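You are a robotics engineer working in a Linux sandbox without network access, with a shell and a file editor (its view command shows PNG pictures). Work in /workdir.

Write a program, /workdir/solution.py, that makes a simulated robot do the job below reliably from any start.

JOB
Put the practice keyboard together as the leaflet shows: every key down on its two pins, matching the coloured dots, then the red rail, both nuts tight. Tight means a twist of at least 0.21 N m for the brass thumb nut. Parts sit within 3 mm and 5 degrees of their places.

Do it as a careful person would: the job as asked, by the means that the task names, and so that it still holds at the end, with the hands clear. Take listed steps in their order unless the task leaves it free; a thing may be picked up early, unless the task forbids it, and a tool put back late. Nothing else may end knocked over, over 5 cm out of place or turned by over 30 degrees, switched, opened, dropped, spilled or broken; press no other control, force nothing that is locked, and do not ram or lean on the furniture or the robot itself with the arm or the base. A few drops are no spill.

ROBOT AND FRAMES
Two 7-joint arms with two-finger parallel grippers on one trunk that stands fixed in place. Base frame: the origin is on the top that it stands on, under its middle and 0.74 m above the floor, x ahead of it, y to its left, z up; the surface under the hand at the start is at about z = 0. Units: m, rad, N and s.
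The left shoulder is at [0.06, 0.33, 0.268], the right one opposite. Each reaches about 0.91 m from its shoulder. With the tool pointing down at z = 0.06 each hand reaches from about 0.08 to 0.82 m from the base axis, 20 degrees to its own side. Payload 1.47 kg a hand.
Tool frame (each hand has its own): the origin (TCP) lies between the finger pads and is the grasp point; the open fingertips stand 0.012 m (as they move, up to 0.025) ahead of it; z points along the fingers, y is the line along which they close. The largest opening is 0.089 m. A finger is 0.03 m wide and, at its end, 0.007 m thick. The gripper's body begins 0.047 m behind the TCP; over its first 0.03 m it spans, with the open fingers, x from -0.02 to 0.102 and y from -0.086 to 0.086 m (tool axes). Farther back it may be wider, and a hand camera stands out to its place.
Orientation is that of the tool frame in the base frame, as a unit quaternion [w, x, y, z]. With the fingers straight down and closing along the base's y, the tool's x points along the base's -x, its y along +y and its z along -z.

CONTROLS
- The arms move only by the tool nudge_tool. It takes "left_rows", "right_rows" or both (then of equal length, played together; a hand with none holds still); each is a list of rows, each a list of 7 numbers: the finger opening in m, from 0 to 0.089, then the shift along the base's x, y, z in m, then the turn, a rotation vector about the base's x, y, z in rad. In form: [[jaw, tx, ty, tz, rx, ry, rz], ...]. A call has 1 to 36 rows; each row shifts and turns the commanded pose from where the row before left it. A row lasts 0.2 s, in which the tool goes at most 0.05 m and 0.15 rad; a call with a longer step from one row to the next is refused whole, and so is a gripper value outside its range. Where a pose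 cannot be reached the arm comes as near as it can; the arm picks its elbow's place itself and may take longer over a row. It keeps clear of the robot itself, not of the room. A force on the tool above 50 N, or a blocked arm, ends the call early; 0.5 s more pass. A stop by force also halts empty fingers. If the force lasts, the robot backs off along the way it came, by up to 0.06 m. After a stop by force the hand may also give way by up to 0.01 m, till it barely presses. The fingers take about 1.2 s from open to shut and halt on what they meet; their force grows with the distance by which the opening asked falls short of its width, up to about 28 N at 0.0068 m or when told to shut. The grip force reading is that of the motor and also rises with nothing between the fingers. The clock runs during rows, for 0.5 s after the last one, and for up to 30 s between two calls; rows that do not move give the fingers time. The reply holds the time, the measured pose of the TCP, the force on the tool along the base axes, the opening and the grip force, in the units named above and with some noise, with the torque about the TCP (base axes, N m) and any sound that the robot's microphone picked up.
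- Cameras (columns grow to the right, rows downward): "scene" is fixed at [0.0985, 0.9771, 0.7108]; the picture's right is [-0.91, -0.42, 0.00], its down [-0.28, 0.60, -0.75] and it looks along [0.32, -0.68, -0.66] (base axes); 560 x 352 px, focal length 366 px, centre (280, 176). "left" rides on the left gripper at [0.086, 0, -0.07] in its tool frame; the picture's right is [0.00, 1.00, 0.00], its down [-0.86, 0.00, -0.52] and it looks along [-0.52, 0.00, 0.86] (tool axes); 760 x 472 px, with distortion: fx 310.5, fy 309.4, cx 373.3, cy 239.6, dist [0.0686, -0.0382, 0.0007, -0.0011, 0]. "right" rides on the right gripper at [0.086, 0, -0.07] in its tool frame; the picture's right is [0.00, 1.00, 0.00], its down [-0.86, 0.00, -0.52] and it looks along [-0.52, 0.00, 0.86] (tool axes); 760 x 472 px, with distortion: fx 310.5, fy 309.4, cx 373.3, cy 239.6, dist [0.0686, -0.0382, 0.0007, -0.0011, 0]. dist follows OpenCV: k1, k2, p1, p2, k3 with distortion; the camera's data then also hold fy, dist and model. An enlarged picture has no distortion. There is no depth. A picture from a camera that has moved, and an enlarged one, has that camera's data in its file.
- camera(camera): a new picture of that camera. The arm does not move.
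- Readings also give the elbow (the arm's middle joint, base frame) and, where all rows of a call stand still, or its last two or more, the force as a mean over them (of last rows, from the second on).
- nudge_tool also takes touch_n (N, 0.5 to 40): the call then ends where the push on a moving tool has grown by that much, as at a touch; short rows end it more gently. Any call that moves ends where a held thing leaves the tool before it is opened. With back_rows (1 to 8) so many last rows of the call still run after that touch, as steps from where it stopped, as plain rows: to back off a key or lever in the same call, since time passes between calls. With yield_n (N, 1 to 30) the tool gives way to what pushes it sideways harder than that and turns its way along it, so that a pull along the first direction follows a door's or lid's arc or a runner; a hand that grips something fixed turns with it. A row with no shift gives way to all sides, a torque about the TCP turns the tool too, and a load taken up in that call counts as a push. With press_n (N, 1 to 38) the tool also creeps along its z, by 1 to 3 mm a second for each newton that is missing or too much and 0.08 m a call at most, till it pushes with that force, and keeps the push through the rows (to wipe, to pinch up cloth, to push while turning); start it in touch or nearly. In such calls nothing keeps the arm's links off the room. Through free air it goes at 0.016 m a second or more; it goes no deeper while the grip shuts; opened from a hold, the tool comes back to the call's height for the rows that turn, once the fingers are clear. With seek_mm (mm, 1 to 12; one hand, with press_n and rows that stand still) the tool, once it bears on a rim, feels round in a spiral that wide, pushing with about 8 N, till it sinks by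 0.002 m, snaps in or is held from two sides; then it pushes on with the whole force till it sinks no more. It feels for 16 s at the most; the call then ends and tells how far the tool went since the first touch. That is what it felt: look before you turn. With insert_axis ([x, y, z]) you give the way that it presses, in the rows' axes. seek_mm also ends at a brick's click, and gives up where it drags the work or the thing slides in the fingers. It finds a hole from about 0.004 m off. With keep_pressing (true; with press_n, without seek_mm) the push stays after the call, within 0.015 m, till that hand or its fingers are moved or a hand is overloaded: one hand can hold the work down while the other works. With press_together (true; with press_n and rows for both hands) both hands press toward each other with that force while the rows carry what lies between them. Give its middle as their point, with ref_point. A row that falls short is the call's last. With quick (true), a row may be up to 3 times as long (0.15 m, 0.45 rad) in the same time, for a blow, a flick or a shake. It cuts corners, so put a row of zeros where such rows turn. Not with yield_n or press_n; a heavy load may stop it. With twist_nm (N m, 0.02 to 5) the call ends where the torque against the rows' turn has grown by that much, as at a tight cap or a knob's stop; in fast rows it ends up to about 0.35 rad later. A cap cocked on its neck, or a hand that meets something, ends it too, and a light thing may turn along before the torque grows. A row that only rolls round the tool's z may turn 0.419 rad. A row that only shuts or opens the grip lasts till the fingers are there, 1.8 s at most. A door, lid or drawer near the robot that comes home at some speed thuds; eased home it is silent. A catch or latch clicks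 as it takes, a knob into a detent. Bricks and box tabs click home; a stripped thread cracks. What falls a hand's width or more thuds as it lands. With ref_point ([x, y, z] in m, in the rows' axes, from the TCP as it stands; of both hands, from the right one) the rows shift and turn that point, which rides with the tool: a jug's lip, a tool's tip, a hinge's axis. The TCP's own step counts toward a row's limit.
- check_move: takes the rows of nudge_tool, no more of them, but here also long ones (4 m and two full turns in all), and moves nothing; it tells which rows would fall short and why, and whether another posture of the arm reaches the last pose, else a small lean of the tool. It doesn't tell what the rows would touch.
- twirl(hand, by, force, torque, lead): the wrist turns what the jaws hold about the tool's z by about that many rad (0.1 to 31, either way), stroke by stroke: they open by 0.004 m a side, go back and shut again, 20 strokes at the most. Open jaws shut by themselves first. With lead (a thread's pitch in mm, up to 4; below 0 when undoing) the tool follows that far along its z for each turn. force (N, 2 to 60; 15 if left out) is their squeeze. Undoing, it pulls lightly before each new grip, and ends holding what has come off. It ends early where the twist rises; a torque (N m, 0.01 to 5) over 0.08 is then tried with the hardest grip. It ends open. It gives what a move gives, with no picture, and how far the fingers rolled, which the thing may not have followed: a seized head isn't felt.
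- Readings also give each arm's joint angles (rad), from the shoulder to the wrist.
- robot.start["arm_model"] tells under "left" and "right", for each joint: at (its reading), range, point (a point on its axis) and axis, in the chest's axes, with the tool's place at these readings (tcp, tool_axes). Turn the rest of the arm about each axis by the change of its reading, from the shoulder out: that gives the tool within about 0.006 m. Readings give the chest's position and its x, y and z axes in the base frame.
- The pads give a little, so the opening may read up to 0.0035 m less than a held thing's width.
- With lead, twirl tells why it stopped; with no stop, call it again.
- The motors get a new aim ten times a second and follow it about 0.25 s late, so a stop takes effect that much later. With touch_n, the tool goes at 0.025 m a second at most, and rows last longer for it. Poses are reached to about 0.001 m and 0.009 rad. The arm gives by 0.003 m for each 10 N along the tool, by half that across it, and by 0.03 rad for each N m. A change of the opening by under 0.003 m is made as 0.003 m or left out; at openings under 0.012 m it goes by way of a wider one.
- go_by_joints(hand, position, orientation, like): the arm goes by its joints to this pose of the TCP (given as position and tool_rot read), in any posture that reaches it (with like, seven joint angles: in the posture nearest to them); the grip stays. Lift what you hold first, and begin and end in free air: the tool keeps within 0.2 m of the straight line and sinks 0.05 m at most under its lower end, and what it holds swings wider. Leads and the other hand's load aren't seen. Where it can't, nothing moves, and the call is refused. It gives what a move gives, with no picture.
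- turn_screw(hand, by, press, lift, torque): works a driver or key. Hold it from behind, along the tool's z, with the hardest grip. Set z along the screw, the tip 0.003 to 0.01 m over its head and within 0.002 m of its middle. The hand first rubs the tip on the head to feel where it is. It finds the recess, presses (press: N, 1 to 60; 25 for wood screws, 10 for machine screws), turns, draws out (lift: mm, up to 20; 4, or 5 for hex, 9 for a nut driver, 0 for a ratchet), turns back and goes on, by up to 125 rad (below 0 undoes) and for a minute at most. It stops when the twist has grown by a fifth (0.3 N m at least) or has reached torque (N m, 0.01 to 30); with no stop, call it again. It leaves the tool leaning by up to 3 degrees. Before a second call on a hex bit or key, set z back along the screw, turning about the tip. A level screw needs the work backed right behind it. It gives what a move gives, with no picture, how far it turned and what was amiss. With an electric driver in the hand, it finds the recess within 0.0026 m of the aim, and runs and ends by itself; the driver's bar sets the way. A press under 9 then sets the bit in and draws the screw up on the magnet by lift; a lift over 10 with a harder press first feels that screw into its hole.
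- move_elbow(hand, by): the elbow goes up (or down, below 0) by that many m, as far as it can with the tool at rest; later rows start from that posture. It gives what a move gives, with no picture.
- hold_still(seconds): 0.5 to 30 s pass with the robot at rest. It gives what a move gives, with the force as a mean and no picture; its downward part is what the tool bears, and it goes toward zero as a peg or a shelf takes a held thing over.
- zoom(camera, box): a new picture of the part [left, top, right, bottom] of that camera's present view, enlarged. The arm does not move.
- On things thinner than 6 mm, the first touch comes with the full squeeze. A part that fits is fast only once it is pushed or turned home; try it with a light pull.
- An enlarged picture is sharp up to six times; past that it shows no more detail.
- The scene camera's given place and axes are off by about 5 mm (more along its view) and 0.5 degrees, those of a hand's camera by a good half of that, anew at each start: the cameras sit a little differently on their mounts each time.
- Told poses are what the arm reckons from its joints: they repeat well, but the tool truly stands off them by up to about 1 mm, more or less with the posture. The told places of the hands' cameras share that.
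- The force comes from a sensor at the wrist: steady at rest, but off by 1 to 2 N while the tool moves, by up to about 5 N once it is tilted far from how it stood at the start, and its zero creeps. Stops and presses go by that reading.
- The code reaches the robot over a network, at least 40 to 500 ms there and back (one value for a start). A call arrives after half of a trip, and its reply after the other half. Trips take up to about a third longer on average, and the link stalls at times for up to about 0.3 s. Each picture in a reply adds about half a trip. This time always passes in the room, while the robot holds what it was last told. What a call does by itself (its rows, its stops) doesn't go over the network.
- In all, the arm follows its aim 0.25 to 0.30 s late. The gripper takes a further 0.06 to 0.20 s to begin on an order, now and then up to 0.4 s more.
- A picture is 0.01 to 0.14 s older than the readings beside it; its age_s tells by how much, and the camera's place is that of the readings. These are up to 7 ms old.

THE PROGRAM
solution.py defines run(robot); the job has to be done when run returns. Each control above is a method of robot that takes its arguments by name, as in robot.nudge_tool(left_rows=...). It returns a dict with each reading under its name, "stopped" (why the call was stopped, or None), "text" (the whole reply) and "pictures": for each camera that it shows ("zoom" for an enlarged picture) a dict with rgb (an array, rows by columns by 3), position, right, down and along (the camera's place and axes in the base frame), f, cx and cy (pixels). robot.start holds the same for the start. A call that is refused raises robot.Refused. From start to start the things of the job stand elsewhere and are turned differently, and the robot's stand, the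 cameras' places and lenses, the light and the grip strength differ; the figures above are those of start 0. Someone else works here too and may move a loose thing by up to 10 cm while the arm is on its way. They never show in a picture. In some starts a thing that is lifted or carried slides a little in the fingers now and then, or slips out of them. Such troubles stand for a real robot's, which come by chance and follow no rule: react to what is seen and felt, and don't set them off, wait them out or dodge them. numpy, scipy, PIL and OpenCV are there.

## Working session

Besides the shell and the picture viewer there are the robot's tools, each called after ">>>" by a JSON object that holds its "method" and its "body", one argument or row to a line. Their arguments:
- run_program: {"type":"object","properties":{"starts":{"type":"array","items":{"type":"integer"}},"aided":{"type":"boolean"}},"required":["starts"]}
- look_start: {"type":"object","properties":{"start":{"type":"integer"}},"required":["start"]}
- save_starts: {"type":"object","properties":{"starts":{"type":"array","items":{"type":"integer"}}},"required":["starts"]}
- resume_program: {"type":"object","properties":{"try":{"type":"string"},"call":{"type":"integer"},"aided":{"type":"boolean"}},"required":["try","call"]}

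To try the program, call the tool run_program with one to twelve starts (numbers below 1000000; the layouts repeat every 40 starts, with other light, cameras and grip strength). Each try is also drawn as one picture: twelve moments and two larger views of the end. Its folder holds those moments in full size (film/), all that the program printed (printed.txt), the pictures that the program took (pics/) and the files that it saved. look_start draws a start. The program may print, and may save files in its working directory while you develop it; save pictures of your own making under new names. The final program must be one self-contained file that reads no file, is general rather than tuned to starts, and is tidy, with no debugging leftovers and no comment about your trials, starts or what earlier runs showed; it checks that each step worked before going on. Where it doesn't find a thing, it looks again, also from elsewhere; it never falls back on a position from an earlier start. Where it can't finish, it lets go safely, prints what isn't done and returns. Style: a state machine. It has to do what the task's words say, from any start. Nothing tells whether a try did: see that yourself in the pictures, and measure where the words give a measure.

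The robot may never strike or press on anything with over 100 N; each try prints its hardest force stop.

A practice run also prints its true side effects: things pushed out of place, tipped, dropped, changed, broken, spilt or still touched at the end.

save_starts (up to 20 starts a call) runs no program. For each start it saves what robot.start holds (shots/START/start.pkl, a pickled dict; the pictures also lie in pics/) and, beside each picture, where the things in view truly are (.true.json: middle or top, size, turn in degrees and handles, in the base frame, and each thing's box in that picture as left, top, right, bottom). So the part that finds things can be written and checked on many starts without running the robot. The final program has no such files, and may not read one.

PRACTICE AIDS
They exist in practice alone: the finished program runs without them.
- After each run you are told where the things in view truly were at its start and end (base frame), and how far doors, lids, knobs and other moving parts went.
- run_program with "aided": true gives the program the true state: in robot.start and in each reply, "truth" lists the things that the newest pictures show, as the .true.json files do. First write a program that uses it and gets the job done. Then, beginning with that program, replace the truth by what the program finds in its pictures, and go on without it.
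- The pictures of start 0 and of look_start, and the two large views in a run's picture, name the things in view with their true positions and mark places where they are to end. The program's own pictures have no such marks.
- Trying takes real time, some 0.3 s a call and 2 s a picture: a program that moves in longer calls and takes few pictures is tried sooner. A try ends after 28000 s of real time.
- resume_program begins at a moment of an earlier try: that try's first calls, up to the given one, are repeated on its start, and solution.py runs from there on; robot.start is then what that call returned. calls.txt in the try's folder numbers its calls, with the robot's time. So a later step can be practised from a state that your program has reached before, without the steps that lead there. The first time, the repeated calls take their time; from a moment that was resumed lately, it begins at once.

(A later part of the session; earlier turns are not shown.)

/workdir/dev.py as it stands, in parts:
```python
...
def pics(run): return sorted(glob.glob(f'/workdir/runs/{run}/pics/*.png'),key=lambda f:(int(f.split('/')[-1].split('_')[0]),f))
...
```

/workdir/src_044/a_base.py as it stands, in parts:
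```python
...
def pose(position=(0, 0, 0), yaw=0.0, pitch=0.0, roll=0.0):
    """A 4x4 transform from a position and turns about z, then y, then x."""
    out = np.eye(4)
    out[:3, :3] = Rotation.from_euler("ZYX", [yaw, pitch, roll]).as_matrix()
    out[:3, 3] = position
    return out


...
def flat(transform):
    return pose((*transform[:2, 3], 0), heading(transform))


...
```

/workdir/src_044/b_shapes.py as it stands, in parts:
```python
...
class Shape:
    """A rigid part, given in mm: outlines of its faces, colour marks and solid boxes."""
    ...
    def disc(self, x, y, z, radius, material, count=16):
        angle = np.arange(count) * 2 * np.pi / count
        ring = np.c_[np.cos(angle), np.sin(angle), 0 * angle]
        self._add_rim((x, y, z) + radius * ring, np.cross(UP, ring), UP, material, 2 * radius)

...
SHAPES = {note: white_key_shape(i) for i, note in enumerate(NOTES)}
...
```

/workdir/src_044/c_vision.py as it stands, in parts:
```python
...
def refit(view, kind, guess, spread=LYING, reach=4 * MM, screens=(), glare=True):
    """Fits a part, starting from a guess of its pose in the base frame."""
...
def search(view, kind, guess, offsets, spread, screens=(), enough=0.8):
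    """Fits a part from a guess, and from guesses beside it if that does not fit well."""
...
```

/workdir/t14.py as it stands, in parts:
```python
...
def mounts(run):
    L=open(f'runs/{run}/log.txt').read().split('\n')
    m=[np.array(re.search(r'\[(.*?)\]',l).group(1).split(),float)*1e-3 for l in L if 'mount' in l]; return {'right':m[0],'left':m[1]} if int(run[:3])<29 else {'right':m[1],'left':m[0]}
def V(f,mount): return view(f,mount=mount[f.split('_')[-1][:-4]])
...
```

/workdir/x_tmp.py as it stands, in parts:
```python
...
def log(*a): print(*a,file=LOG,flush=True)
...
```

View /workdir/v/a.png

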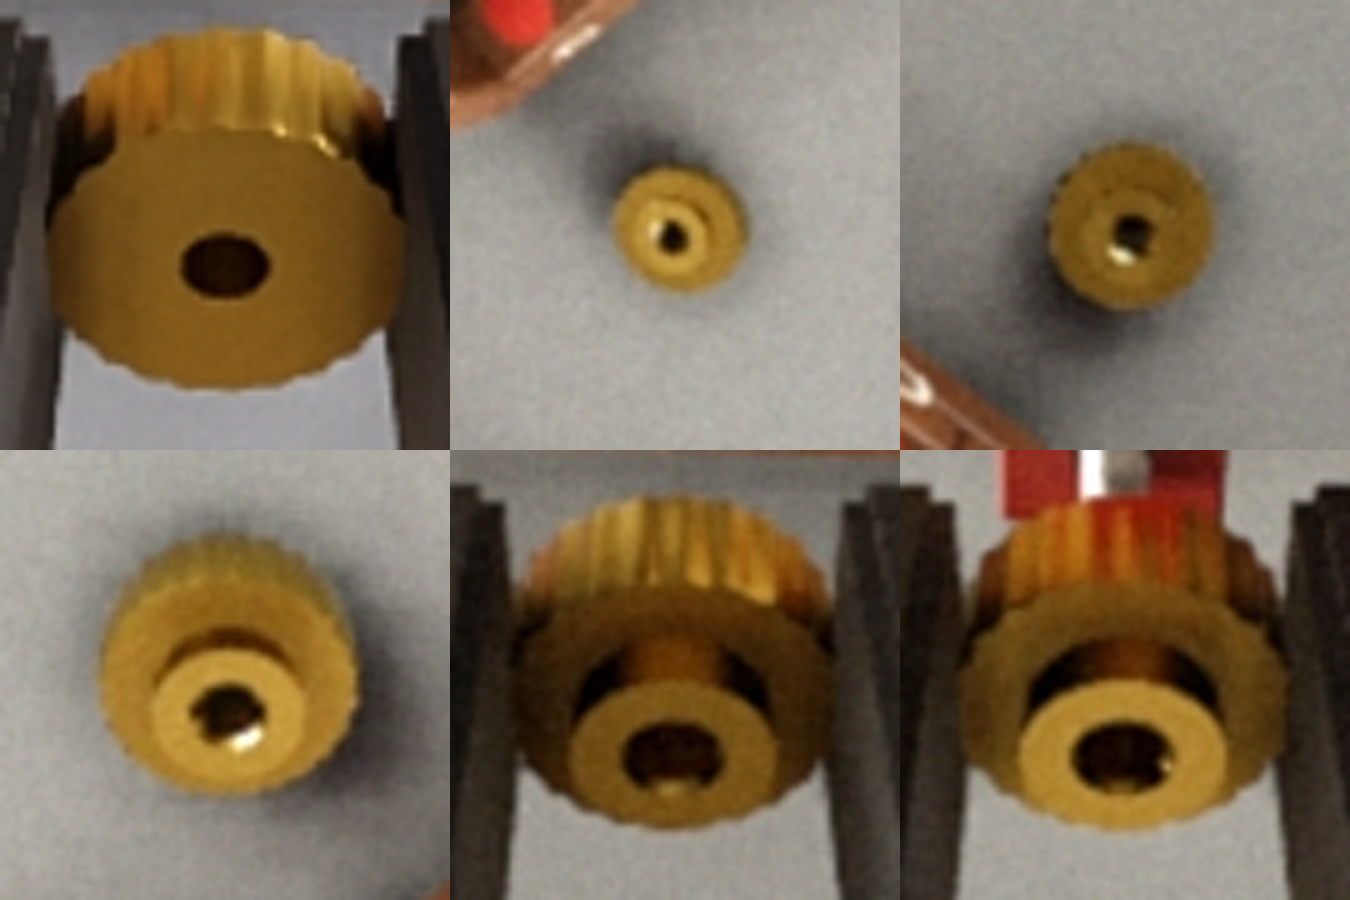

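```bash
cd /workdir && grep -H 'nut' runs/03*/log.txt runs/04*/log.txt | grep -E 'tilted|truth nut|anyhow nut' | cut -c1-130 | head -60; grep -v '~ check' runs/030_start26/log.txt | awk '/thumb nut/{f=1} f' | cut -c1-170 | sed -n 1,140p | grep -v '^    p.*\(dots\|frame\)' | head -120
```

```text
runs/030_start2/log.txt:    p128 anyhow nut [259. 133.   8.] az -91 tilt 175 0.77 175
runs/030_start2/log.txt:    p132 anyhow nut [260. 133.   9.] az -138 tilt 172 0.79 361
runs/030_start2/log.txt:      ? truth nut [0.295, -0.112, 0.008] -121.0 0
runs/030_start2/log.txt:    p136 anyhow nut [298. -16.  13.] az 174 tilt 97 0.74 133
runs/030_start2/log.txt:    p140 anyhow nut [298. -16.  14.] az 179 tilt 96 0.75 272
runs/030_start2/log.txt:      ? truth nut [0.295, -0.112, 0.008] -121.0 0
runs/030_start2/log.txt:    p144 anyhow nut [ 480. -190.   13.] az -6 tilt 150 0.86 193
runs/030_start2/log.txt:      ? truth nut [0.295, -0.112, 0.008] -121.0 0
runs/030_start26/log.txt:      ? tilted 124 brass thumb nut [0.042, 0.162, 0.013] 19.0 90
runs/030_start26/log.txt:    p127 anyhow nut [ 42. 162.  13.] az 109 tilt 91 0.62 106
runs/030_start26/log.txt:    p131 anyhow nut [ 42. 162.  13.] az 110 tilt 91 0.69 237
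runs/030_start26/log.txt:      ? truth nut [0.042, 0.162, 0.013] 19.0 90
runs/030_start26/log.txt:    p135 anyhow nut [ 338. -125.   13.] az -150 tilt 149 0.92 207
runs/030_start26/log.txt:      ? truth nut [0.337, -0.127, 0.008] -113.0 0
runs/030_start26/log.txt:    p153 anyhow nut [ 313. -142.    8.] az 119 tilt 175 0.92 213
runs/030_start26/log.txt:    p157 anyhow nut [ 312. -141.    9.] az -66 tilt 174 0.94 431
runs/030_start26/log.txt:      ? truth nut [0.461, 0.139, 0.079] -101.0 0
runs/030_start26/log.txt:    p161 anyhow nut [ 353. -125.   13.] az -9 tilt 92 0.76 137
runs/030_start26/log.txt:    p165 anyhow nut [ 353. -125.   13.] az -10 tilt 91 0.80 291
runs/030_start26/log.txt:      ? truth nut [0.461, 0.139, 0.079] -101.0 0
runs/030_start26/log.txt:    p169 anyhow nut [ 347. -131.   13.] az 98 tilt 147 0.92 206
runs/030_start26/log.txt:      ? truth nut [0.461, 0.139, 0.079] -101.0 0
runs/034_start50/log.txt:    p116 anyhow nut [120.  66.  11.] az 110 tilt 159 0.89 201
runs/034_start50/log.txt:      ? truth nut [0.12, 0.068, 0.008] 22.0 0
runs/034_start50/log.txt:      ? tilted 126 brass thumb nut [0.431, 0.145, 0.008] -38.0 180
runs/034_start50/log.txt:    p129 anyhow nut [431. 144.   8.] az 148 tilt 177 0.78 180
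runs/034_start50/log.txt:    p133 anyhow nut [431. 144.   8.] az -158 tilt 174 0.84 381
runs/034_start50/log.txt:      ? truth nut [0.431, 0.145, 0.008] -38.0 180
runs/034_start50/log.txt:      ? tilted 134 brass thumb nut [0.424, 0.107, 0.013] 85.0 90
runs/034_start50/log.txt:    p137 anyhow nut [425. 105.  13.] az -3 tilt 90 0.65 113
runs/034_start50/log.txt:    p141 anyhow nut [424. 106.  13.] az -2 tilt 89 0.64 220
runs/034_start50/log.txt:      ? truth nut [0.424, 0.107, 0.013] 85.0 90
runs/034_start50/log.txt:    p145 anyhow nut [404. 110.  12.] az -86 tilt 156 0.83 188
runs/034_start50/log.txt:      ? truth nut [0.405, 0.109, 0.008] 71.0 0
runs/034_start60/log.txt:    p116 anyhow nut [  85. -162.   10.] az -11 tilt 169 0.84 196
runs/034_start60/log.txt:    p120 anyhow nut [  86. -161.    9.] az -101 tilt 172 0.88 405
runs/034_start60/log.txt:    p124 anyhow nut [384. -83.  14.] az 55 tilt 141 0.88 193
runs/034_start60/log.txt:      ? truth nut [0.161, 0.244, 0.008] -15.0 0
runs/036_start56/log.txt:    p134 anyhow nut [288. -59.   8.] az 90 tilt 174 0.78 169
runs/036_start56/log.txt:    p138 anyhow nut [289. -59.   9.] az 115 tilt 173 0.83 368
runs/036_start56/log.txt:      ? truth nut [0.224, 0.282, 0.008] -68.0 0
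runs/036_start56/log.txt:    p142 anyhow nut [296. -73.   7.] az -57 tilt 179 0.86 200
runs/036_start56/log.txt:    p146 anyhow nut [296. -73.   8.] az -21 tilt 178 0.89 408
runs/036_start56/log.txt:      ? truth nut [0.224, 0.282, 0.008] -68.0 0
runs/036_start56/log.txt:    p150 anyhow nut [403. -80.  13.] az -57 tilt 94 0.69 125
runs/036_start56/log.txt:    p154 anyhow nut [403. -80.  13.] az -58 tilt 91 0.77 278
runs/036_start56/log.txt:      ? truth nut [0.224, 0.282, 0.008] -68.0 0
runs/036_start56/log.txt:    p158 anyhow nut [409. -72.   7.] az -68 tilt 1 0.94 220
runs/036_start56/log.txt:      ? truth nut [0.224, 0.282, 0.008] -68.0 0
runs/036_start68/log.txt:    p150 anyhow nut [ 96. 261.   9.] az 34 tilt 170 0.79 137
runs/036_start68/log.txt:    p154 anyhow nut [ 96. 261.   9.] az -53 tilt 170 0.80 312
runs/036_start68/log.txt:    p178 anyhow nut [437.  49.  34.] az -96 tilt 10 0.94 2
runs/036_start68/log.txt:    p188 anyhow nut [ 99. 258.   9.] az 155 tilt 17 0.79 89
runs/036_start68/log.txt:    p192 anyhow nut [ 97. 260.  11.] az 144 tilt 158 0.87 202
runs/036_start68/log.txt:    p196 anyhow nut [ 97. 261.  10.] az 170 tilt 166 0.83 384
runs/036_start68/log.txt:    p212 anyhow nut [422.  16.  31.] az -91 tilt 52 0.23 5
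runs/036_start68/log.txt:    p238 anyhow nut [537.  63.  30.] az 173 tilt 46 0.77 3
runs/036_start68/log.txt:    p254 anyhow nut [384.  46.  35.] az 80 tilt 63 0.31 18
runs/036_start68/log.txt:    p270 anyhow nut [437.  67.  33.] az -90 tilt 51 0.24 9
runs/036_start68/log.txt:    p306 anyhow nut [540.  67.  29.] az 178 tilt 56 0.69 3
locate call 416 t 825.5 thumb nut 1 right elbow z 0.5229 [ 0.1 -0.7 -0.7  2.  -0.4  1.6 -2.4]
    p123 detect nut [47.7 149.6 -0.0 | -0 -0 0] 0.95 44 0.91
    plan nut right cost 1.71 open 0.0394 w 0.0274 along 0.000 q 0 left 0 [ 59. 150.  30.] [-0. 15. -0.] SHIFT
grasp call 436 t 832.0 thumb nut 1 right elbow z 0.5549 [ 0.8  0.1  0.8  2.1 -0.2  1.   1.8]
    F [ 0.9 -0.2 -0.9] [0.01 0.19 0.01] w 0.0275 held [0.0 0.0 -0.0 | 0 0 0]  SHIFT
shift call 440 t 855.5 thumb nut 1 right elbow z 0.4879 [ 0.6  0.6  0.9  2.2 -0.4  0.6 -1.4]
      ! 441 nudge_tool stopped in row 4 (right hand): the held thing left the tool ['heard: thud'] [0.06 0.15 0.17]
recover call 441 t 857.5 thumb nut 1 right elbow z 0.5366 [ 0.3  0.4  1.3  2.1 -0.1  1.  -1.5]
      ~ joints [ 0.4 -0.6 -0.1  2.2 -0.   1.6 -1.5]
choose call 447 t 870.9 thumb nut 1 right elbow z 0.5369 [ 0.4 -0.6 -0.1  2.2 -0.   1.6 -1.5]
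hunt call 447 t 870.9 thumb nut 1 right elbow z 0.5369 [ 0.4 -0.6 -0.1  2.2 -0.   1.6 -1.5]
      ! 448 nudge_tool stopped in row 17 (left hand): the arm was blocked (arm near the other arm) ['right hand out of reach, approached as far as the arm can: row 17 (ro
      ? tilted 124 brass thumb nut [0.042, 0.162, 0.013] 19.0 90
      ! 450 nudge_tool  ['right hand out of reach, approached as far as the arm can: row 2 (row 2: the arm would meet the other arm; short by 0.011 m and 0.035 rad)'] [0.
    p127 anyhow nut [ 42. 162.  13.] az 109 tilt 91 0.62 106
      ! 460 nudge_tool  ['right hand out of reach, approached as far as the arm can: row 25 (row 25: the arm would meet the other arm; short by 0.028 m and 0.017 rad)'] [
      ! 462 nudge_tool  ['right hand out of reach, approached as far as the arm can: row 14 (row 14: the arm would meet the other arm; short by 0.036 m and 0.017 rad)'] [
    p131 anyhow nut [ 42. 162.  13.] az 110 tilt 91 0.69 237
      ? truth nut [0.042, 0.162, 0.013] 19.0 90
    missing {} astray ['nut']
choose call 463 t 903.8 thumb nut 1 right elbow z 0.5479 [ 0.7  0.2  0.8  2.  -0.3  1.  -1.6]
    plan nut left cost 6.86 open 0.0454 w 0.0274 along 0.000 q 0 left 46 [ 44. 157.  34.] [-70.   0.   0.] SHIFT
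grasp call 467 t 923.3 thumb nut 1 left elbow z 0.4751 [ 0.4 -0.9 -0.8  2.  -0.6  1.8 -2.2]
    F [-0.6  0.9  0. ] [-0.1  -0.09 -0.02] w 0.028 held [0.0 0.0 -0.0 | 0 0 0]  SHIFT
shift call 472 t 943.8 thumb nut 1 left elbow z 0.2251 [ 2.4 -1.7 -1.5  3.2 -1.5  1.7 -1.9]
      ! 476 nudge_tool stopped in row 25 (left hand): the force on the tool changed by as much as was asked [] [ 0.33 -0.13  0.03]
    F [-0.8  0.8  0.2] [-0.08 -0.13 -0.11] w 0.034 held   CHOOSE
choose call 478 t 965.8 thumb nut 1 left elbow z 0.5169 [ 1.8  0.4 -0.5  2.2 -1.2  0.6  2.2]
hunt call 479 t 967.4 thumb nut 1 left elbow z 0.5518 [ 1.8  0.1 -0.5  2.2 -1.   0.8  2. ]
    p135 anyhow nut [ 338. -125.   13.] az -150 tilt 149 0.92 207
      ? truth nut [0.337, -0.127, 0.008] -113.0 0
    missing {} astray []
choose call 490 t 990.4 thumb nut 1 right elbow z 0.475 [-0.7 -0.9  0.9  2.3  0.5  1.4  1.1]
    plan nut left cost 0.56 open 0.0394 w 0.0274 along 0.000 q 0 left 0 [ 337. -126.   30.] [52. -0.  0.] 
locate call 493 t 1009.0 thumb nut 1 left elbow z 0.3399 [ 1.1 -1.5 -0.6  1.9 -1.   2.4 -1.7]
    p136 detect nut [335.0 -127.7 -0.0 | 0 0 0] 1.00 44 0.86
    plan nut left cost 0.56 open 0.0394 w 0.0274 along 0.000 q 0 left 0 [ 335. -128.   30.] [68. -0.  0.] 
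grasp call 495 t 1014.8 thumb nut 1 left elbow z 0.467 [ 2.9 -0.8 -1.7  2.  -0.6  1.  -0.9]
      ~ joints [ 0.5 -0.6 -0.1  2.2 -0.1  1.6 -1.1]
    p137 fit nut [1.3 0.8 -0.0 | -0 0 0] sh 1.00 e 1.00 n 44 col 0.93
    F [-0.7  0.7 -0.1] [-0.12 -0.1   0.  ] w 0.0265 held [0.0 0.0 0.0 | 0 0 0]  CARRY
carry call 503 t 1039.3 thumb nut 1 left elbow z 0.4991 [ 0.9  0.5  0.2  2.  -0.1  0.7 -0.9]
    p138 search nut [-0.2 -0.1 -0.0 | 0 1 0] sh 1.00 e 1.00 n 32 col 0.98
    F [-0.5  0.3 -1. ] [-0.09 -0.08  0.02] w 0.0265 held [-0.2 -0.1 -0.0 | 0 1 0]  LOWER
lower call 506 t 1043.3 thumb nut 1 left elbow z 0.5451 [ 0.5 -0.6 -0.2  2.8  0.4  0.8 -1.5]
    p139 search nut [-0.1 0.2 0.3 | -0 -9 -0] sh 0.97 e 0.91 n 32 col 0.98
      ! 509 nudge_tool stopped in row 24 (left hand): the force on the tool changed by as much as was asked [] [0.46 0.14 0.11]
    p140 search nut [0.0 -0.1 0.2 | -0 -5 -0] sh 0.97 e 0.91 n 32 col 0.98
    F [-0.4 -0.1 -1. ] [-0.01 -0.05 -0.01] w 0.0265 held [-0.2 0.0 0.5 | -0 -12 -0] short 4.4 CARRY
carry call 511 t 1053.7 thumb nut 1 left elbow z 0.5578 [ 0.5  0.1 -0.   2.3  0.   0.8 -1.1]
    p141 search nut [0.1 -0.3 -0.2 | 0 4 -0] sh 1.00 e 1.00 n 32 col 0.98
    F [-0.6  0.2 -1.4] [-0.1  -0.1   0.02] w 0.0265 held [-0.1 -0.3 0.3 | 0 -8 -0]  LOWER
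lower call 514 t 1056.6 thumb nut 1 left elbow z 0.542 [ 0.4 -0.6 -0.2  2.8  0.4  0.8 -1.5]
    p142 search nut [-0.3 0.4 0.6 | -0 -6 -0] sh 0.97 e 0.91 n 31 col 0.98
      ! 517 nudge_tool stopped in row 24 (left hand): the force on the tool changed by as much as was asked [] [0.46 0.14 0.11]
    p143 search nut [-0.2 -0.4 -0.4 | -0 -1 -0] sh 1.00 e 1.00 n 32 col 0.98
    F [-0.6 -0.5 -0.5] [-0.03 -0.06 -0.02] w 0.0265 held [-0.6 -0.3 0.4 | 0 -15 -0] short 0.1 TIGHTEN
tighten call 518 t 1065.1 thumb nut 1 left elbow z 0.554 [ 0.4  0.1 -0.   2.3  0.   0.8 -1.1]
      ! 594 nudge_tool stopped in row 16 (left hand): the torque grew by the amount asked [] [0.46 0.14 0.1 ]
      ! 598 nudge_tool stopped in row 6 (left hand): the torque grew by the amount asked [] [0.46 0.14 0.1 ]
    F [-0.1 -0.6 -0.1] [ 0.   -0.06 -0.15] w 0.0267 held   RELEASE
release call 598 t 1296.2 thumb nut 1 left elbow z 0.5532 [ 0.1  0.1  0.3  2.3 -0.1  0.7 -1.3]
inspect call 600 t 1299.4 thumb nut 1 left elbow z 0.5589 [ 0.1  0.   0.3  2.3 -0.   0.8 -1.3]
    p144 fit nut [2.0 -0.5 -4.0 | 1 5 -0] sh 0.95 e 0.90 n 44 col 0.85
    off [2.03 0.56 4.02] CHOOSE
choose call 602 t 1301.2 thumb nut 1 left elbow z 0.5461 [ 0.2 -0.5  0.2  2.8  0.6  0.9 -1.6]
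    plan nut right cost 3.59 open 0.0394 w 0.0274 along 0.000 q 0 left 0 [ 22. -90.  30.] [112. -15.  -0.] SHIFT
locate call 614 t 1310.8 thumb nut 2 right elbow z 0.5471 [-0.3 -0.5 -0.5  2.  -0.2  1.6 -2.6]
    p145 detect nut 
    p146 detect nut [17.9 -78.5 0.0 | 0 -0 0] 0.91 44 0.98
    plan nut right cost 3.60 open 0.0394 w 0.0274 along 0.000 q 0 left 0 [ 22. -89.  30.] [112. -15.  -0.] SHIFT
grasp call 623 t 1320.4 thumb nut 2 right elbow z 0.447 [-0.  -1.1  0.7  2.2  0.6  1.8  0.4]
    F [ 1.1 -0.4 -0.6] [0.08 0.25 0.05] w 0.0275 held [-0.0 0.0 -0.0 | 0 0 0]  SHIFT
shift call 628 t 1343.6 thumb nut 2 right elbow z 0.315 [ 2.5 -1.4 -1.6  3.1 -1.8  1.2 -2.6]
    p147 search nut [-0.3 0.4 0.5 | -0 8 0] sh 0.94 e 1.00 n 35 col 0.68
      ! 632 nudge_tool stopped in row 28 (right hand): the force on the tool changed by as much as was asked [] [ 0.35 -0.13  0.03]
    F [ 0.1  0.2 -0.7] [-0.01  0.01 -0.02] w 0.0335 held   CHOOSE
choose call 634 t 1360.2 thumb nut 2 right elbow z 0.388 [ 2.1 -1.2 -1.4  2.7 -1.5  1.3 -1.3]
    plan nut right cost 0.49 open 0.0394 w 0.0274 along 0.000 q 0 left 0 [ 360. -130.   30.] [-95.   0.   0.] 
locate call 635 t 1361.7 thumb nut 2 right elbow z 0.4 [ 2.  -1.2 -1.1  2.6 -1.2  1.5 -1.5]
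      ~ joints [ 0.6 -0.6 -0.2  2.2 -0.1  1.6 -2.3]
    p148 detect nut [360.5 -129.5 0.0 | 0 -0 -0] 0.91 44 0.90
    plan nut right cost 0.48 open 0.0394 w 0.0274 along 0.000 q 0 left 0 [ 360. -130.   30.] [-90.   0.   0.] 
grasp call 640 t 1376.2 thumb nut 2 right elbow z 0.558 [ 0.5 -0.4  0.   2.7  0.4  0.7 -1.3]
    p149 fit nut [0.1 -0.0 -0.0 | 0 -0 0] sh 1.00 e 1.00 n 44 col 0.95
    F [ 0.6  0.3 -0.6] [-0.05  0.14  0.  ] w 0.0267 held [0.0 0.0 0.0 | 0 0 0]  CARRY
carry call 645 t 1391.7 thumb nut 2 right elbow z 0.5571 [ 0.4  0.1  0.2  2.6 -0.   0.4 -1. ]
      ! 646 nudge_tool stopped in row 4 (right hand): the held thing left the tool [] [ 0.36 -0.13  0.17]
recover call 646 t 1393.1 thumb nut 2 right elbow z 0.5631 [ 0.4 -0.3  0.2  2.5  0.1  0.9 -1. ]
choose call 649 t 1397.3 thumb nut 2 right elbow z 0.5619 [ 0.4 -0.3  0.2  2.5  0.1  1.  -1. ]
hunt call 649 t 1397.3 thumb nut 2 right elbow z 0.5619 [ 0.4 -0.3  0.2  2.5  0.1  1.  -1. ]
    p153 anyhow nut [ 313. -142.    8.] az 119 tilt 175 0.92 213
    p157 anyhow nut [ 312. -141.    9.] az -66 tilt 174 0.94 431
      ? truth nut [0.461, 0.139, 0.079] -101.0 0
    missing {} astray ['nut']
choose call 665 t 1429.2 thumb nut 2 right elbow z 0.5521 [ 0.8 -0.5 -0.2  2.7  0.   1.  -2.2]
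    plan nut right cost 5.19 open 0.0454 w 0.0274 along 0.000 q 0 left 100 [ 313. -144.   30.] [ 90. -30.   0.] SHIFT
grasp call 667 t 1442.2 thumb nut 2 right elbow z 0.5509 [ 0.8 -0.5 -0.2  2.7  0.   1.  -2.2]
    F [ 1.9 -0.5 -0.7] [0.21 0.24 0.11] w 0.0267 held [0.0 0.0 0.0 | 0 0 0]  SHIFT
shift call 671 t 1463.3 thumb nut 2 right elbow z 0.564 [ 0.2 -0.1  0.3  2.8  1.4  0.5  0.8]
      ! 674 nudge_tool stopped in row 27 (right hand): the force on the tool passed its limit at 50 N (the readings are from after th [] [ 0.34 -0.13  0.03]
    F [-0.5 -0.3  0.1] [ 0.09 -0.04  0.02] w 0.0328 held   CHOOSE
choose call 676 t 1479.6 thumb nut 2 right elbow z 0.563 [ 0.3 -0.2  0.7  2.9 -1.7  0.5  2.6]
hunt call 677 t 1481.2 thumb nut 2 right elbow z 0.5172 [ 0.7 -0.7  0.3  3.  -0.8  0.6  1.7]
    p161 anyhow nut [ 353. -125.   13.] az -9 tilt 92 0.76 137
    p165 anyhow nut [ 353. -125.   13.] az -10 tilt 91 0.80 291
      ? truth nut [0.461, 0.139, 0.079] -101.0 0
    missing {} astray ['nut']
choose call 693 t 1512.5 thumb nut 2 right elbow z 0.564 [ 0.7 -0.3 -0.2  2.5 -0.2  0.9  1.8]
    plan nut right cost 3.03 open 0.0454 w 0.0274 along 0.000 q 0 left 46 [ 356. -125.   34.] [170.   0.   0.] SHIFT
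grasp call 694 t 1524.9 thumb nut 2 right elbow z 0.563 [ 0.7 -0.3 -0.2  2.5 -0.2  0.9  1.8]
    F [ 0.2  0.1 -0.6] [-0.03  0.08  0.  ] w 0.028 held [-0.0 -0.0 0.0 | 0 0 0]  SHIFT
shift call 698 t 1538.5 thumb nut 2 right elbow z 0.5579 [ 0.9  0.1 -0.3  2.7  0.   0.4  0.8]
      ! 701 nudge_tool stopped in row 28 (right hand): the force on the tool changed by as much as was asked [] [ 0.34 -0.13  0.03]
    F [-1.1  0.   0.1] [ 0.06 -0.1  -0.01] w 0.034 held   CHOOSE
choose call 703 t 1551.8 thumb nut 2 right elbow z 0.5648 [ 0.5 -0.2  0.5  2.9 -1.7  0.6  2.6]
hunt call 704 t 1553.3 thumb nut 2 right elbow z 0.5251 [ 0.7 -0.7  0.3  3.  -0.9  0.6  1.8]
    p169 anyhow nut [ 347. -131.   13.] az 98 tilt 147 0.92 206
      ? truth nut [0.461, 0.139, 0.079] -101.0 0
    missing {} astray []
```

```bash
cd /workdir && cat > t45.py <<'E'
from t14 import *
import glob
MM=1e-3
def upturned(hub=7.7,hole=3.6,zw=10):
    sh=S.Shape()
    sh.disc(0,0,zw,S.WHEEL_RADIUS,"brass",24)
    sh.disc(0,0,16,hub,"brass",24)
    sh.disc(0,0,16,hole,"any",8)
    sh.marks=S.SHAPES['nut'].marks
    sh.boxes=[MM*np.array([(-x,-y,zw),(x,y,16)]) for x,y in((7.4,2.2),(5.4,5.4),(2.2,7.4))]
    return sh
S.SHAPES['up']=upturned()
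def hover_cases(run):
    L=open(f'runs/{run}/log.txt').read().split('\n'); out=[]; last=None; state=None
    for l in L:
        if l and l[0]!=' ': state=l.split()[0]
        m=re.search(r'detect nut \[(\S+) (\S+)',l)
        m2=re.search(r'plan nut .*?\[\s*(\S+?)\.\s+(\S+?)\.\s',l)
        if m2: last=(float(m2.group(1))*MM,float(m2.group(2))*MM)
        m=re.match(r'    p(\d+) fit nut',l)
        if m and state=='grasp': out.append((int(m.group(1)),last))
    return out
if __name__=='__main__':
  for d in sorted(glob.glob('runs/03[46]_*')+glob.glob('runs/044_*')):
    run=d[5:]
    try: M=mounts(run)
    except Exception: continue
    P=pics(run)
    for p,xy in hover_cases(run):
        v=V(P[p],M); g=S.pose((*xy,0))
        a=S.refit(v,'nut',g,reach=4*MM); a=S.refit(v,'nut',S.flat(a.pose),reach=3*MM)
        best=max((S.refit(v,'up',S.flat(a.pose)@S.pose(o),reach=3*MM) for o in [(0,0,0)]),key=lambda s:s.share)
        print(run,p,f'upright {a.share:.2f} {a.colour:.2f}  upturned {best.share:.2f} {best.colour:.2f} n {best.count}', (1e3*(best.pose-a.pose)[:2,3]).round(1))
E
python3 t45.py
```

```text
034_start46 127 upright 0.75 0.96  upturned 0.25 0.96 n 56 [0.1 0.2]
034_start46 133 upright 0.95 0.96  upturned 0.25 0.96 n 56 [0.  0.1]
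034_start47 180 upright 0.98 0.97  upturned 0.25 0.96 n 56 [-0.1 -0.2]
034_start47 186 upright 0.93 0.97  upturned 0.25 0.97 n 56 [-0.3  0.1]
034_start48 129 upright 0.98 0.96  upturned 0.27 0.96 n 56 [-0.2  0.1]
034_start48 137 upright 0.95 0.96  upturned 0.25 0.96 n 56 [0.  0.2]
034_start50 120 upright 0.95 0.95  upturned 0.23 0.95 n 56 [0.1 0. ]
034_start50 125 upright 0.98 0.96  upturned 0.23 0.96 n 56 [0.  0.1]
034_start50 147 upright 0.93 0.94  upturned 0.25 0.95 n 56 [ 0.1 -0.1]
034_start50 155 upright 0.98 0.95  upturned 0.25 0.95 n 56 [-0.2  0.1]
034_start52 123 upright 0.95 0.96  upturned 0.27 0.96 n 56 [-0. -0.]
034_start52 131 upright 0.73 0.94  upturned 0.27 0.94 n 56 [-0.1  0.1]
034_start53 120 upright 1.00 0.93  upturned 0.46 0.51 n 56 [-3.5 -1.3]
034_start53 128 upright 1.00 0.91  upturned 0.21 0.91 n 56 [-0.2 -0.1]
034_start54 123 upright 0.82 0.98  upturned 0.25 0.98 n 56 [-0.1  0. ]
034_start54 131 upright 0.80 0.97  upturned 0.27 0.97 n 56 [-0.1 -0.1]
034_start58 138 upright 0.98 0.94  upturned 0.25 0.94 n 56 [0.1 0. ]
034_start58 144 upright 0.95 0.94  upturned 0.23 0.94 n 56 [-0.1  0.2]
034_start60 126 upright 0.84 0.93  upturned 0.25 0.93 n 56 [0.  0.1]
034_start60 134 upright 0.91 0.96  upturned 0.20 0.97 n 56 [-0.2 -0.1]
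034_start61 118 upright 0.70 0.91  upturned 0.29 0.91 n 56 [0.1 0.1]
034_start61 126 upright 1.00 0.94  upturned 0.25 0.94 n 56 [-0.1  0.1]
036_start47 113 upright 0.95 0.97  upturned 0.27 0.97 n 56 [ 0.  -0.1]
036_start47 119 upright 0.93 0.95  upturned 0.30 0.97 n 56 [-0.2  0.2]
036_start55 118 upright 0.93 0.98  upturned 0.25 0.98 n 56 [-0.1  0. ]
036_start55 124 upright 1.00 0.98  upturned 0.43 0.98 n 56 [-3.7  0.2]
036_start56 130 upright 0.86 0.97  upturned 0.29 0.97 n 56 [-0.2 -0.1]
036_start56 160 upright 0.84 0.98  upturned 0.25 0.98 n 56 [-0.  0.]
036_start56 166 upright 0.93 0.98  upturned 0.23 0.98 n 56 [-0.  -0.2]
036_start62 124 upright 0.89 0.95  upturned 0.25 0.95 n 56 [ 0.2 -0.1]
036_start62 132 upright 0.93 0.94  upturned 0.25 0.94 n 56 [ 0.  -0.2]
036_start63 122 upright 1.00 0.94  upturned 0.23 0.94 n 56 [-0.  -0.1]
036_start63 128 upright 0.95 0.95  upturned 0.25 0.95 n 56 [-0.1 -0.1]
036_start64 113 upright 1.00 0.97  upturned 0.45 0.97 n 56 [-3.4 -1.5]
036_start67 118 upright 1.00 0.95  upturned 0.45 0.44 n 56 [3.6 1.6]
036_start67 124 upright 1.00 0.95  upturned 0.41 0.43 n 56 [ 3.7 -1.5]
036_start68 146 upright 0.80 0.93  upturned 0.29 0.93 n 56 [-0.2 -0. ]
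036_start68 158 upright 0.95 0.96  upturned 0.25 0.96 n 56 [-0.1  0.1]
036_start71 120 upright 0.73 0.91  upturned 0.25 0.93 n 56 [-0.   0.1]
036_start71 126 upright 1.00 0.95  upturned 0.43 0.44 n 56 [-2.7 -2.7]
044_start104 123 upright 1.00 0.96  upturned 0.45 0.96 n 56 [-3.5 -1.4]
044_start104 131 upright 0.91 0.96  upturned 0.21 0.96 n 56 [-0.1  0. ]
044_start105 118 upright 0.86 0.94  upturned 0.23 0.94 n 56 [ 0.1 -0.2]
044_start105 126 upright 0.75 0.95  upturned 0.27 0.95 n 56 [ 0.2 -0.1]
044_start108 124 upright 0.70 0.95  upturned 0.29 0.95 n 56 [0.1 0.1]
044_start108 132 upright 0.93 0.95  upturned 0.21 0.95 n 56 [0.1 0. ]
044_start110 120 upright 0.89 0.94  upturned 0.25 0.94 n 56 [-0.1  0. ]
044_start110 128 upright 0.98 0.96  upturned 0.21 0.96 n 56 [-0.2 -0.1]
044_start72 129 upright 0.93 0.93  upturned 0.23 0.93 n 56 [-0.1  0.2]
044_start72 135 upright 1.00 0.90  upturned 0.27 0.89 n 56 [-0.1  0.2]
044_start73 116 upright 1.00 0.96  upturned 0.27 0.96 n 56 [ 0.  -0.2]
044_start73 123 upright 0.98 0.96  upturned 0.23 0.96 n 56 [-0.1 -0.1]
044_start74 119 upright 0.80 0.98  upturned 0.23 0.98 n 56 [-0.2 -0.4]
044_start74 127 upright 0.89 0.98  upturned 0.23 0.98 n 56 [-0.2  0.1]
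044_start75 167 upright 0.89 0.97  upturned 0.25 0.97 n 56 [-0.2  0.2]
044_start75 173 upright 0.89 0.98  upturned 0.27 0.98 n 56 [-0.  -0.1]
044_start77 116 upright 0.95 0.93  upturned 0.41 0.44 n 56 [3.7 0. ]
044_start77 124 upright 0.95 0.95  upturned 0.21 0.95 n 56 [-0.1  0. ]
044_start78 146 upright 0.95 0.93  upturned 0.25 0.93 n 56 [0.1 0.2]
044_start78 165 upright 0.95 0.95  upturned 0.27 0.95 n 56 [-0.  -0.1]
044_start79 116 upright 0.98 0.90  upturned 0.48 0.44 n 56 [ 3.5 -1.4]
044_start79 127 upright 0.68 0.44  upturned 0.88 0.85 n 56 [ 2.6 -2.3]
044_start80 116 upright 0.75 0.94  upturned 0.27 0.94 n 56 [0.  0.1]
044_start80 122 upright 0.93 0.94  upturned 0.25 0.94 n 56 [-0.1 -0. ]
```

```bash
cd /workdir && cat > t46.py <<'E'
from t45 import *
cases=[('030_start2',125,132,(260,133),'D'),('030_start26',150,157,(312,-141),'D'),('034_start50',126,133,(431,144),'D'),('034_start60',113,120,(86,-161),'D'),('036_start56',131,138,(289,-59),'D'),('036_start56',139,146,(296,-73),'D'),('036_start68',147,154,(96,261),'D'),('036_start68',189,196,(97,261),'?'),('044_start79',122,126,(224,194),'D'),
('029_start0',36,43,(359,-221),'U'),('029_start0',52,59,(361,-220),'U'),('029_start1',30,37,(58,176),'U'),('029_start1',139,146,(304,-140),'U?'),('030_start2',141,144,(480,-190),'U'),('030_start26',132,135,(337,-126),'U'),('030_start26',166,169,(347,-131),'U'),('034_start50',113,116,(120,67),'U'),('034_start50',142,145,(405,109),'U'),('034_start60',121,124,(384,-83),'U'),('036_start56',155,158,(409,-72),'U')]
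if __name__=='__main__':
  for run,a,b,xy,t in cases:
    M=mounts(run);P=pics(run); rows=[]
    for p in range(a,b+1):
        v=V(P[p],M); g=S.pose((xy[0]*MM,xy[1]*MM,0)); r=[]
        for k in('nut','up'):
            s=S.refit(v,k,g,reach=7*MM); s=S.refit(v,k,S.flat(s.pose),reach=3*MM); r+=[s.share,s.colour]
        rows.append(r)
    rows=np.array(rows)
    print(run,a,t,'upright',(rows[:,0]*100).round().astype(int),'upturned',(rows[:,2]*100).round().astype(int))
E
python3 t46.py
```

```text
030_start2 125 D upright [77 84 80 80 66 59 80 77] upturned [89 80 80 77 80 80 80 79]
030_start26 150 D upright [98 82 75 93 80 77 82 80] upturned [95 96 98 86 96 91 93 93]
034_start50 126 D upright [80 80 80 93 80 75 75 73] upturned [71 77 77 80 91 79 84 82]
034_start60 113 D upright [77 75 82 70 77 75 61 73] upturned [86 75 71 70 75 71 79 73]
036_start56 131 D upright [70 50 77 80 70 57 70 66] upturned [73 55 75 84 89 82 80 75]
036_start56 139 D upright [77 84 77 75 70 75 66 68] upturned [68 77 80 80 75 82 84 86]
036_start68 147 D upright [59 84  0 77 70 77 45 70] upturned [75 77  0 71 80 77 66 71]
036_start68 189 ? upright [66 75 80 75 80 77 57 61] upturned [64 68 75 77 77 77 82 86]
044_start79 122 D upright [91 93 89 84 86] upturned [89 86 91 89 73]
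029_start0 36 U upright [ 91  95 100  95  95 100  93  89] upturned [41 48 50 46 43 46 41 39]
029_start0 52 U upright [ 91  93 100  98  98 100  95  84] upturned [39 45 48 48 43 43 41 38]
029_start1 30 U upright [100 100 100 100 100 100 100 100] upturned [52 52 50 50 48 48 50 41]
029_start1 139 U? upright [100 100 100 100 100 100  95  98] upturned [46 46 48 50 46 46 43 45]
030_start2 141 U upright [ 93 100 100 100] upturned [50 50 48 50]
030_start26 132 U upright [100 100 100 100] upturned [48 48 46 46]
030_start26 166 U upright [100 100 100 100] upturned [46 48 48 50]
034_start50 113 U upright [ 95 100  98  98] upturned [46 48 46 46]
034_start50 142 U upright [100 100  98 100] upturned [50 50 48 50]
034_start60 121 U upright [ 98 100  95  82] upturned [29 50 46 43]
036_start56 155 U upright [89 98 86 77] upturned [43 46 45 46]
```

```bash
cd /workdir && cat src/d_arm.py; cat > t47.py <<'E'
from t45 import *
cases=[('029_start0',44,51,(356,-229),'S'),('029_start0',60,67,(357,-220),'S'),('029_start1',147,154,(312,-141),'S'),('030_start2',133,140,(298,-16),'S'),('030_start26',124,131,(42,162),'S'),('030_start26',158,165,(353,-125),'S'),('034_start50',134,141,(424,106),'S'),('036_start56',147,154,(403,-80),'S')]
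for run,a,b,xy,t in cases:
    M=mounts(run);P=pics(run); rows=[]
    for p in range(a,b+1):
        v=V(P[p],M); g=S.pose((xy[0]*MM,xy[1]*MM,0)); r=[]
        for k in('nut','up'):
            s=S.refit(v,k,g,reach=7*MM); s=S.refit(v,k,S.flat(s.pose),reach=3*MM); r+=[s.share,s.colour]
        rows.append(r)
    rows=np.array(rows)
    print(run,a,t,'upright',(rows[:,0]*100).round().astype(int),'upturned',(rows[:,2]*100).round().astype(int))
E
python3 t47.py
```

```text
# ---------------------------------------------------------------- moving

OPEN = 0.089
TOUCH, FIRM = 4.0, 3.0  # N: a rise that counts as a touch, and a reading that is more than noise
ROW_SHIFT, ROW_TURN, MOST_ROWS = 0.048, 0.145, 36
LEAST_WRIST = -0.6      # the wrist's turn from the arm's bearing lies within one circle from here
ARM_LENGTH, WRIST_HEIGHT, WRIST_OFFSET = 0.632, 0.247, 0.076    # shoulder to wrist; wrist above and beside the TCP
CAMERA_PLACE = np.array([-0.086, 0, 0.07])
HAND_OUTLINE = MM * np.vstack([grid((-105, 40), (-50, 50), 50), grid(0, (-86, 86), 50), grid(0, 0, -25),
                               ring(50, 130), ring(65, 230)])
USUAL_JOINTS = [0.6, -0.6, -0.2, 2.3, -0.1, 1.4]    # all but the last
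PARKED_JOINTS = [0.4, -0.9, -0.8, 2.0, -0.6, 1.8, -2.2]     # these leave the other arm the most room
HIGH = 0.37             # above everything on the table
CARRY_HEIGHT, HOVER = 0.17, 0.05
FEET = np.array([0.062, 0.062, 0.047])      # radii of the arms' bases and the trunk
POST_RADIUS = 0.095     # kept round these three posts
FAR_LIMIT = 0.52        # beyond this x, the hand goes no farther out than a move's ends lie


def camera_over(place, yaw, tilt):
    """The hand pose that puts the camera at a place; a tilt of 0.54 looks straight down."""
    return pose(place, yaw, tilt) @ pose(-CAMERA_PLACE)


def backed(hand, distance):
    return hand @ pose((0, 0, distance))


def approach(hand):
    """The pose from which the hand comes down to another, along its fingers."""
    return backed(hand, max(CARRY_HEIGHT - hand[2, 3], HOVER + 0.04) / hand[2, 2])


def leant(hand, roll):
    """A hand pose, rolled sideways about its fingertips."""
    return backed(backed(hand, -0.021) @ pose(roll=roll), 0.021)


def step_between(a, b):
    return np.r_[b[:3, 3] - a[:3, 3], Rotation.from_matrix(b[:3, :3] @ a[:3, :3].T).as_rotvec()]


def stepped(start, step):
    out = twist(step)
    out[:3, :3], out[:3, 3] = out[:3, :3] @ start[:3, :3], start[:3, 3] + step[:3]
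    return out


def line(start, end, pace=ROW_SHIFT):
    """Poses straight from one to another, a row and `pace` apart at most."""
    step = step_between(start, end)
    count = int(max(np.linalg.norm(step[:3]) / pace, np.linalg.norm(step[3:]) / (ROW_TURN + 0.004))) + 1
    return [stepped(start, step * k / count) for k in range(1, count + 1)]


class Halted(Exception):
    """A move through free air did not get to its end."""


class Arm:
    """One arm with its gripper and camera. `aim` is the hand pose last commanded."""

    def __init__(self, robot, name):
        self.robot, self.name, self.reply = robot, name, robot.start
        self.side = 1 if name == "left" else -1
        shoulders = {hand: np.add(model["point"][0], robot.start["chest position"])[:2]
                     for hand, model in robot.start["arm_model"].items() if hand in ("left", "right")}
        self.shoulder, self.shoulder_height = shoulders[name], robot.start["chest position"][2]
        self.posts = np.array([*shoulders.values(), robot.start["chest position"][:2]])
        self.aim, self.jaw = self.hand, OPEN
        self.mount_error, self.calibrated = np.zeros(6), False

    def reading(self, name):
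        return np.array(self.reply[f"{self.name}_{name}"], float)

    @property
    def hand(self):
        tool = np.eye(4)
        tool[:3, :3] = Rotation.from_quat(np.roll(self.reading("tool_rot"), -1)).as_matrix()
        tool[:3, 3] = self.reading("position")
        return tool @ TOOL_TO_HAND

    @property
    def opening(self):
        return float(self.reading("gripper_width"))

    def look(self):
        picture = self.robot.camera(camera=self.name)["pictures"][self.name]
        return View(picture, self.hand, self.opening, self.mount_error)

    def rows(self, poses):
        return [[self.jaw, *map(float, step_between(a, b))] for a, b in zip([self.aim, *poses], poses)]

    def follow(self, poses, **options):
        """Goes through hand poses, a row each; tells whether the hand got to the last."""
        rows = self.rows([each for a, b in zip([self.aim, *poses], [*poses, poses[-1]]) for each in line(a, b, 0.0495)])
        for first in range(0, len(rows), MOST_ROWS):
            self.reply = self.robot.nudge_tool(**{f"{self.name}_rows": rows[first:first + MOST_ROWS]}, **options)
            cut_short = bool(self.reply["stopped"]) or "out of reach" in self.reply["text"]
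            if cut_short:
                break
        miss = step_between(poses[-1], self.hand)
        arrived = not self.reply["stopped"] and np.linalg.norm(miss[:3]) < 0.003 and np.linalg.norm(miss[3:]) < 0.03
        if not cut_short and np.linalg.norm(self.reading("force")) > FIRM:
            self.aim = poses[-1]        # the arm gives under a push, and springs back after it
        else:
            self.aim = stepped(poses[-1], 0.25 * miss) if arrived and not cut_short else self.hand
        return arrived

    def grip(self, opening):
        self.jaw = float(opening)
        self.follow([self.aim])

    def move(self, target, pace=ROW_SHIFT):
        if not self.follow(line(self.aim, target, pace)):
            raise Halted

    def feel(self, target, pace=0.0025, force=TOUCH):
        """Goes slowly toward a pose till something is touched; returns by how much it fell short."""
        way = line(self.aim, target, pace)
        self.follow(way[:-6][1::2] + way[-6:], touch_n=force)
        return np.linalg.norm(self.hand[:3, 3] - target[:3, 3])

    def stir(self, goal):
        """Presses the held part on the tip that it bears on, and goes round in widening circles till it sinks to a pose."""
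        for radius in (0.8, 1.4, 2.0, 2.6, 3.2):
            if self.hand[2, 3] - goal[2, 3] > 0.0025:
                middle = raised(goal, self.aim[2, 3] - goal[2, 3])
                self.follow([pose(MM * point) @ middle for point in ring(radius, 0, 12)[[*range(12), 0]]] + [middle], press_n=4)
                self.aim = raised(goal, self.hand[2, 3] - goal[2, 3])

    def withdraw(self, distance=0.04):
        self.move(self.drawn_in(backed(self.aim, distance)), 0.015)

    def rise_to(self, height, pace=ROW_SHIFT):
        """Goes straight up, or aslant and out from among the posts if the robot itself is in the way."""
        for ahead in (0, max(0.25 - self.aim[0, 3], 0)):
            above = self.drawn_in(pose((ahead, 0, height - self.aim[2, 3])) @ self.aim)
            if self.aim[2, 3] > height - 0.003 or self.follow(line(self.aim, above, pace)):
                return
            if "out of reach" not in self.reply["text"]:
                break
        raise Halted

    def wound_up(self, slack=1.3):
        """Whether the shoulder or the wrist has turned far from its usual posture over many moves."""
        shoulder, _, upper_arm, _, forearm = self.reading("joint angles")[:5]
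        return max(abs(shoulder - USUAL_JOINTS[0]), abs(upper_arm) + 0.15, abs(forearm)) > slack

    def take_posture(self, target, joints):
        """Goes to a pose in the posture nearest to some joint angles, if the arm finds a way there."""
        turn = np.roll(Rotation.from_matrix((target @ TOOL_TO_HAND)[:3, :3]).as_quat(), 1)
        with suppress(self.robot.Refused):
            self.reply = self.robot.go_by_joints(hand=self.name, position=target[:3, 3].tolist(),
                                                 orientation=turn.tolist(), like=list(map(float, joints)))
            self.aim = self.hand

    def unwind(self, load=()):
        """Takes the arm back to its usual posture, if it has wound up.

        A shoulder that has turned over comes back only from farther out, where the upper arm stands upright.
        """
        wrist = np.clip(self.polar(self.aim)[2], 0.5, 5)
        usual, farther = (self.from_polar((reach, -0.3 * self.side, wrist, HIGH, 0, 0)) for reach in (0.29, 0.45))
        for start, end in ((usual, usual), (farther, usual), (farther, farther)):
            if self.wound_up():
                with suppress(Halted):
                    self.rise_to(HIGH - 0.1)
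                self.follow(self.route(start, load))
                self.take_posture(end, [*USUAL_JOINTS, wrist - np.pi])

    def polar(self, hand):
        """A hand pose as reach and bearing from the shoulder, wrist turn, height, pitch and roll."""
        away = hand[:2, 3] - self.shoulder
        bearing = np.arctan2(away[1], away[0])
        yaw, pitch, roll = Rotation.from_matrix(hand[:3, :3]).as_euler("ZYX")
        wrist = (self.side * (yaw - bearing) - LEAST_WRIST) % (2 * np.pi) + LEAST_WRIST
        return np.array([np.linalg.norm(away), bearing, wrist, hand[2, 3], pitch, roll])

    def from_polar(self, polar):
        reach, bearing, wrist, height, pitch, roll = polar
        place = self.shoulder + reach * np.array([np.cos(bearing), np.sin(bearing)])
        return pose((*place, height), bearing + self.side * wrist, pitch, roll)

    def strain(self, hand, shifts=(0, 0, 0)):
        """How near the wrist comes to its stop or to being straight at a hand pose, or at shifted copies of it."""
        away = (hand[:3, 3] + shifts)[..., :2] - self.shoulder
        wrist = (self.side * (heading(hand) - np.arctan2(away[..., 1], away[..., 0])) - LEAST_WRIST) % (2 * np.pi)
        return np.maximum(np.abs(wrist - 3.3) - 2.5, 0) + np.maximum(-unit(away) @ hand[:2, 2] - 0.15, 0)

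    def too_far(self, hand):
        x, y, z = apply(inverse(hand), (*self.shoulder, self.shoulder_height))
        return np.hypot(np.hypot(x, y) - WRIST_OFFSET, z - WRIST_HEIGHT) > ARM_LENGTH

    def drawn_in(self, hand):
        """A hand pose, brought as much nearer to the shoulder as the arm's length demands."""
        inward = pose((*0.004 * unit(self.shoulder - hand[:2, 3]), 0))
        for _ in range(100):
            if not self.too_far(hand):
                break
            hand = inward @ hand
        return hand

    def intrusion(self, hand, body=HAND_OUTLINE, far=1.0, berth=0.0):
        """How deep the hand comes beyond `far` along x, or into the room kept round the posts and the other arm."""
        points, radii = apply(hand, body), POST_RADIUS + berth * (self.posts[:, 1] * self.side < -0.1)
        into_post = (radii - np.linalg.norm(points[:, None, :2] - self.posts, axis=-1)).max(-1)
        beyond = (points[:, 0] - far) * (points[:, 2] < 0.3)
        return max((into_post * (points[:, 2] < 0.42)).max(), beyond.max(), 0)

    def lookout(self, place, yaw, back, height):
        """A hand pose from which the camera looks at a place on the table, as near to the wish as the room allows."""
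        def candidate(turn, farther):
            tilt = 0.54 - np.arctan2(back + farther, height)
            hand = pose((*place[:2], 0), yaw + turn) @ camera_over((-back - farther, 0, height), 0, tilt)
            reach, _, wrist = self.polar(hand)[:3]
            awkward = self.intrusion(hand, far=FAR_LIMIT + 0.02, berth=0.045) + max(0.24 - reach, 0)
            awkward += apart(hand, self.drawn_in(hand)) + 0.02 * (wrist < 0.1 or wrist > 5.4)
            return 0.06 * abs(turn) + abs(farther) + 10 * awkward, hand

        options = itertools.product(np.arange(-6, 6) * np.pi / 6, (0, 0.06, 0.12, 0.18))
        return min((candidate(*option) for option in options), key=lambda entry: entry[0])[1]

    def sweep(self, corners):
        """Hand poses, a row apart, through corners given in polar form."""
        poses = []
        for a, b in zip(corners, corners[1:]):
            reach, bearing, wrist, height, pitch, roll = b - a
            way = np.linalg.norm([reach, bearing * max(a[0], b[0]), height])
            turn = np.linalg.norm([bearing + self.side * wrist, abs(pitch) + abs(roll)])
            count = int(max(way / ROW_SHIFT, turn / ROW_TURN, abs(wrist) / (1.5 * ROW_TURN))) + 1
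            poses += [self.from_polar(a + (b - a) * k / count) for k in range(1, count + 1)]
        return poses

    def route(self, target, load=()):
        """A way to a pose that keeps the hand and its load off the robot and the far side of the table."""
        target = self.drawn_in(target)
        start, end = self.polar(self.aim), self.polar(target)
        by_joint = self.reading("joint angles")[6] + np.pi - 0.2
        start[2] = by_joint + wrap(start[2] - by_joint)
        routes = [self.sweep([start, end])]
        for x, y in itertools.product((0.26, 0.32, 0.38), np.linspace(self.aim[1, 3], target[1, 3], 4)):
            turning = []
            for hand, corner in ((self.aim, start), (target, end)):
                there = self.polar(pose((x, y, max(start[3], end[3])), heading(hand)))
                there[2] = np.clip(corner[2] + wrap(there[2] - corner[2]), LEAST_WRIST, LEAST_WRIST + 2 * np.pi)
                turning.append(there)
            if 0.22 < turning[0][0] < 0.66:
                routes.append(self.sweep([start, *turning, end]))
        body = np.vstack([HAND_OUTLINE, np.reshape(load, (-1, 3))])
        far = max(FAR_LIMIT, apply(self.aim, body)[:, 0].max(), apply(target, body)[:, 0].max())
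        return min(routes, key=lambda way: len(way) + 1e5 * sum(self.intrusion(at, body, far, 0.02) ** 2 for at in way))

    def travel(self, target, load=()):
        if not self.follow(self.route(target, load)):
            raise Halted

    def can_reach(self, target, lift=0.13):
        """Whether the arm gets down to a pose along the fingers, and from there straight up."""
        way = self.route(approach(target))
        way = way[(len(way) - 1) % 3::3] + [backed(target, HOVER), target, raised(target, lift)]
        reply = self.robot.check_move(**{f"{self.name}_rows": self.rows(way[-MOST_ROWS:])})
        return "every row is in reach" in reply
029_start0 44 S upright [64 57 50 45 41 45 41 70] upturned [52 43 50 46 39 50 34 41]
029_start0 60 S upright [36 64 39 61 52 32 64 57] upturned [43 54 50 62 59 39 54 27]
029_start1 147 S upright [75 48 57 48 48 50 39 57] upturned [62 43 54 62 55 41 57 54]
030_start2 133 S upright [59 48 48 48 43 50 34 36] upturned [46 59 55 57 57 52 36 43]
030_start26 124 S upright [36 55 52 36 41 43 32 27] upturned [55 59 61 45 48 43 43 29]
030_start26 158 S upright [61 66 48 43 66 39 43 43] upturned [68 66 59 50 54 45 59 57]
034_start50 134 S upright [36 75 41 59 48 30 39 18] upturned [39 62 41 55 45 34 46 39]
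036_start56 147 S upright [61 50 70 45 45 59 36 52] upturned [62 52 68 45 39 38 54 61]
```

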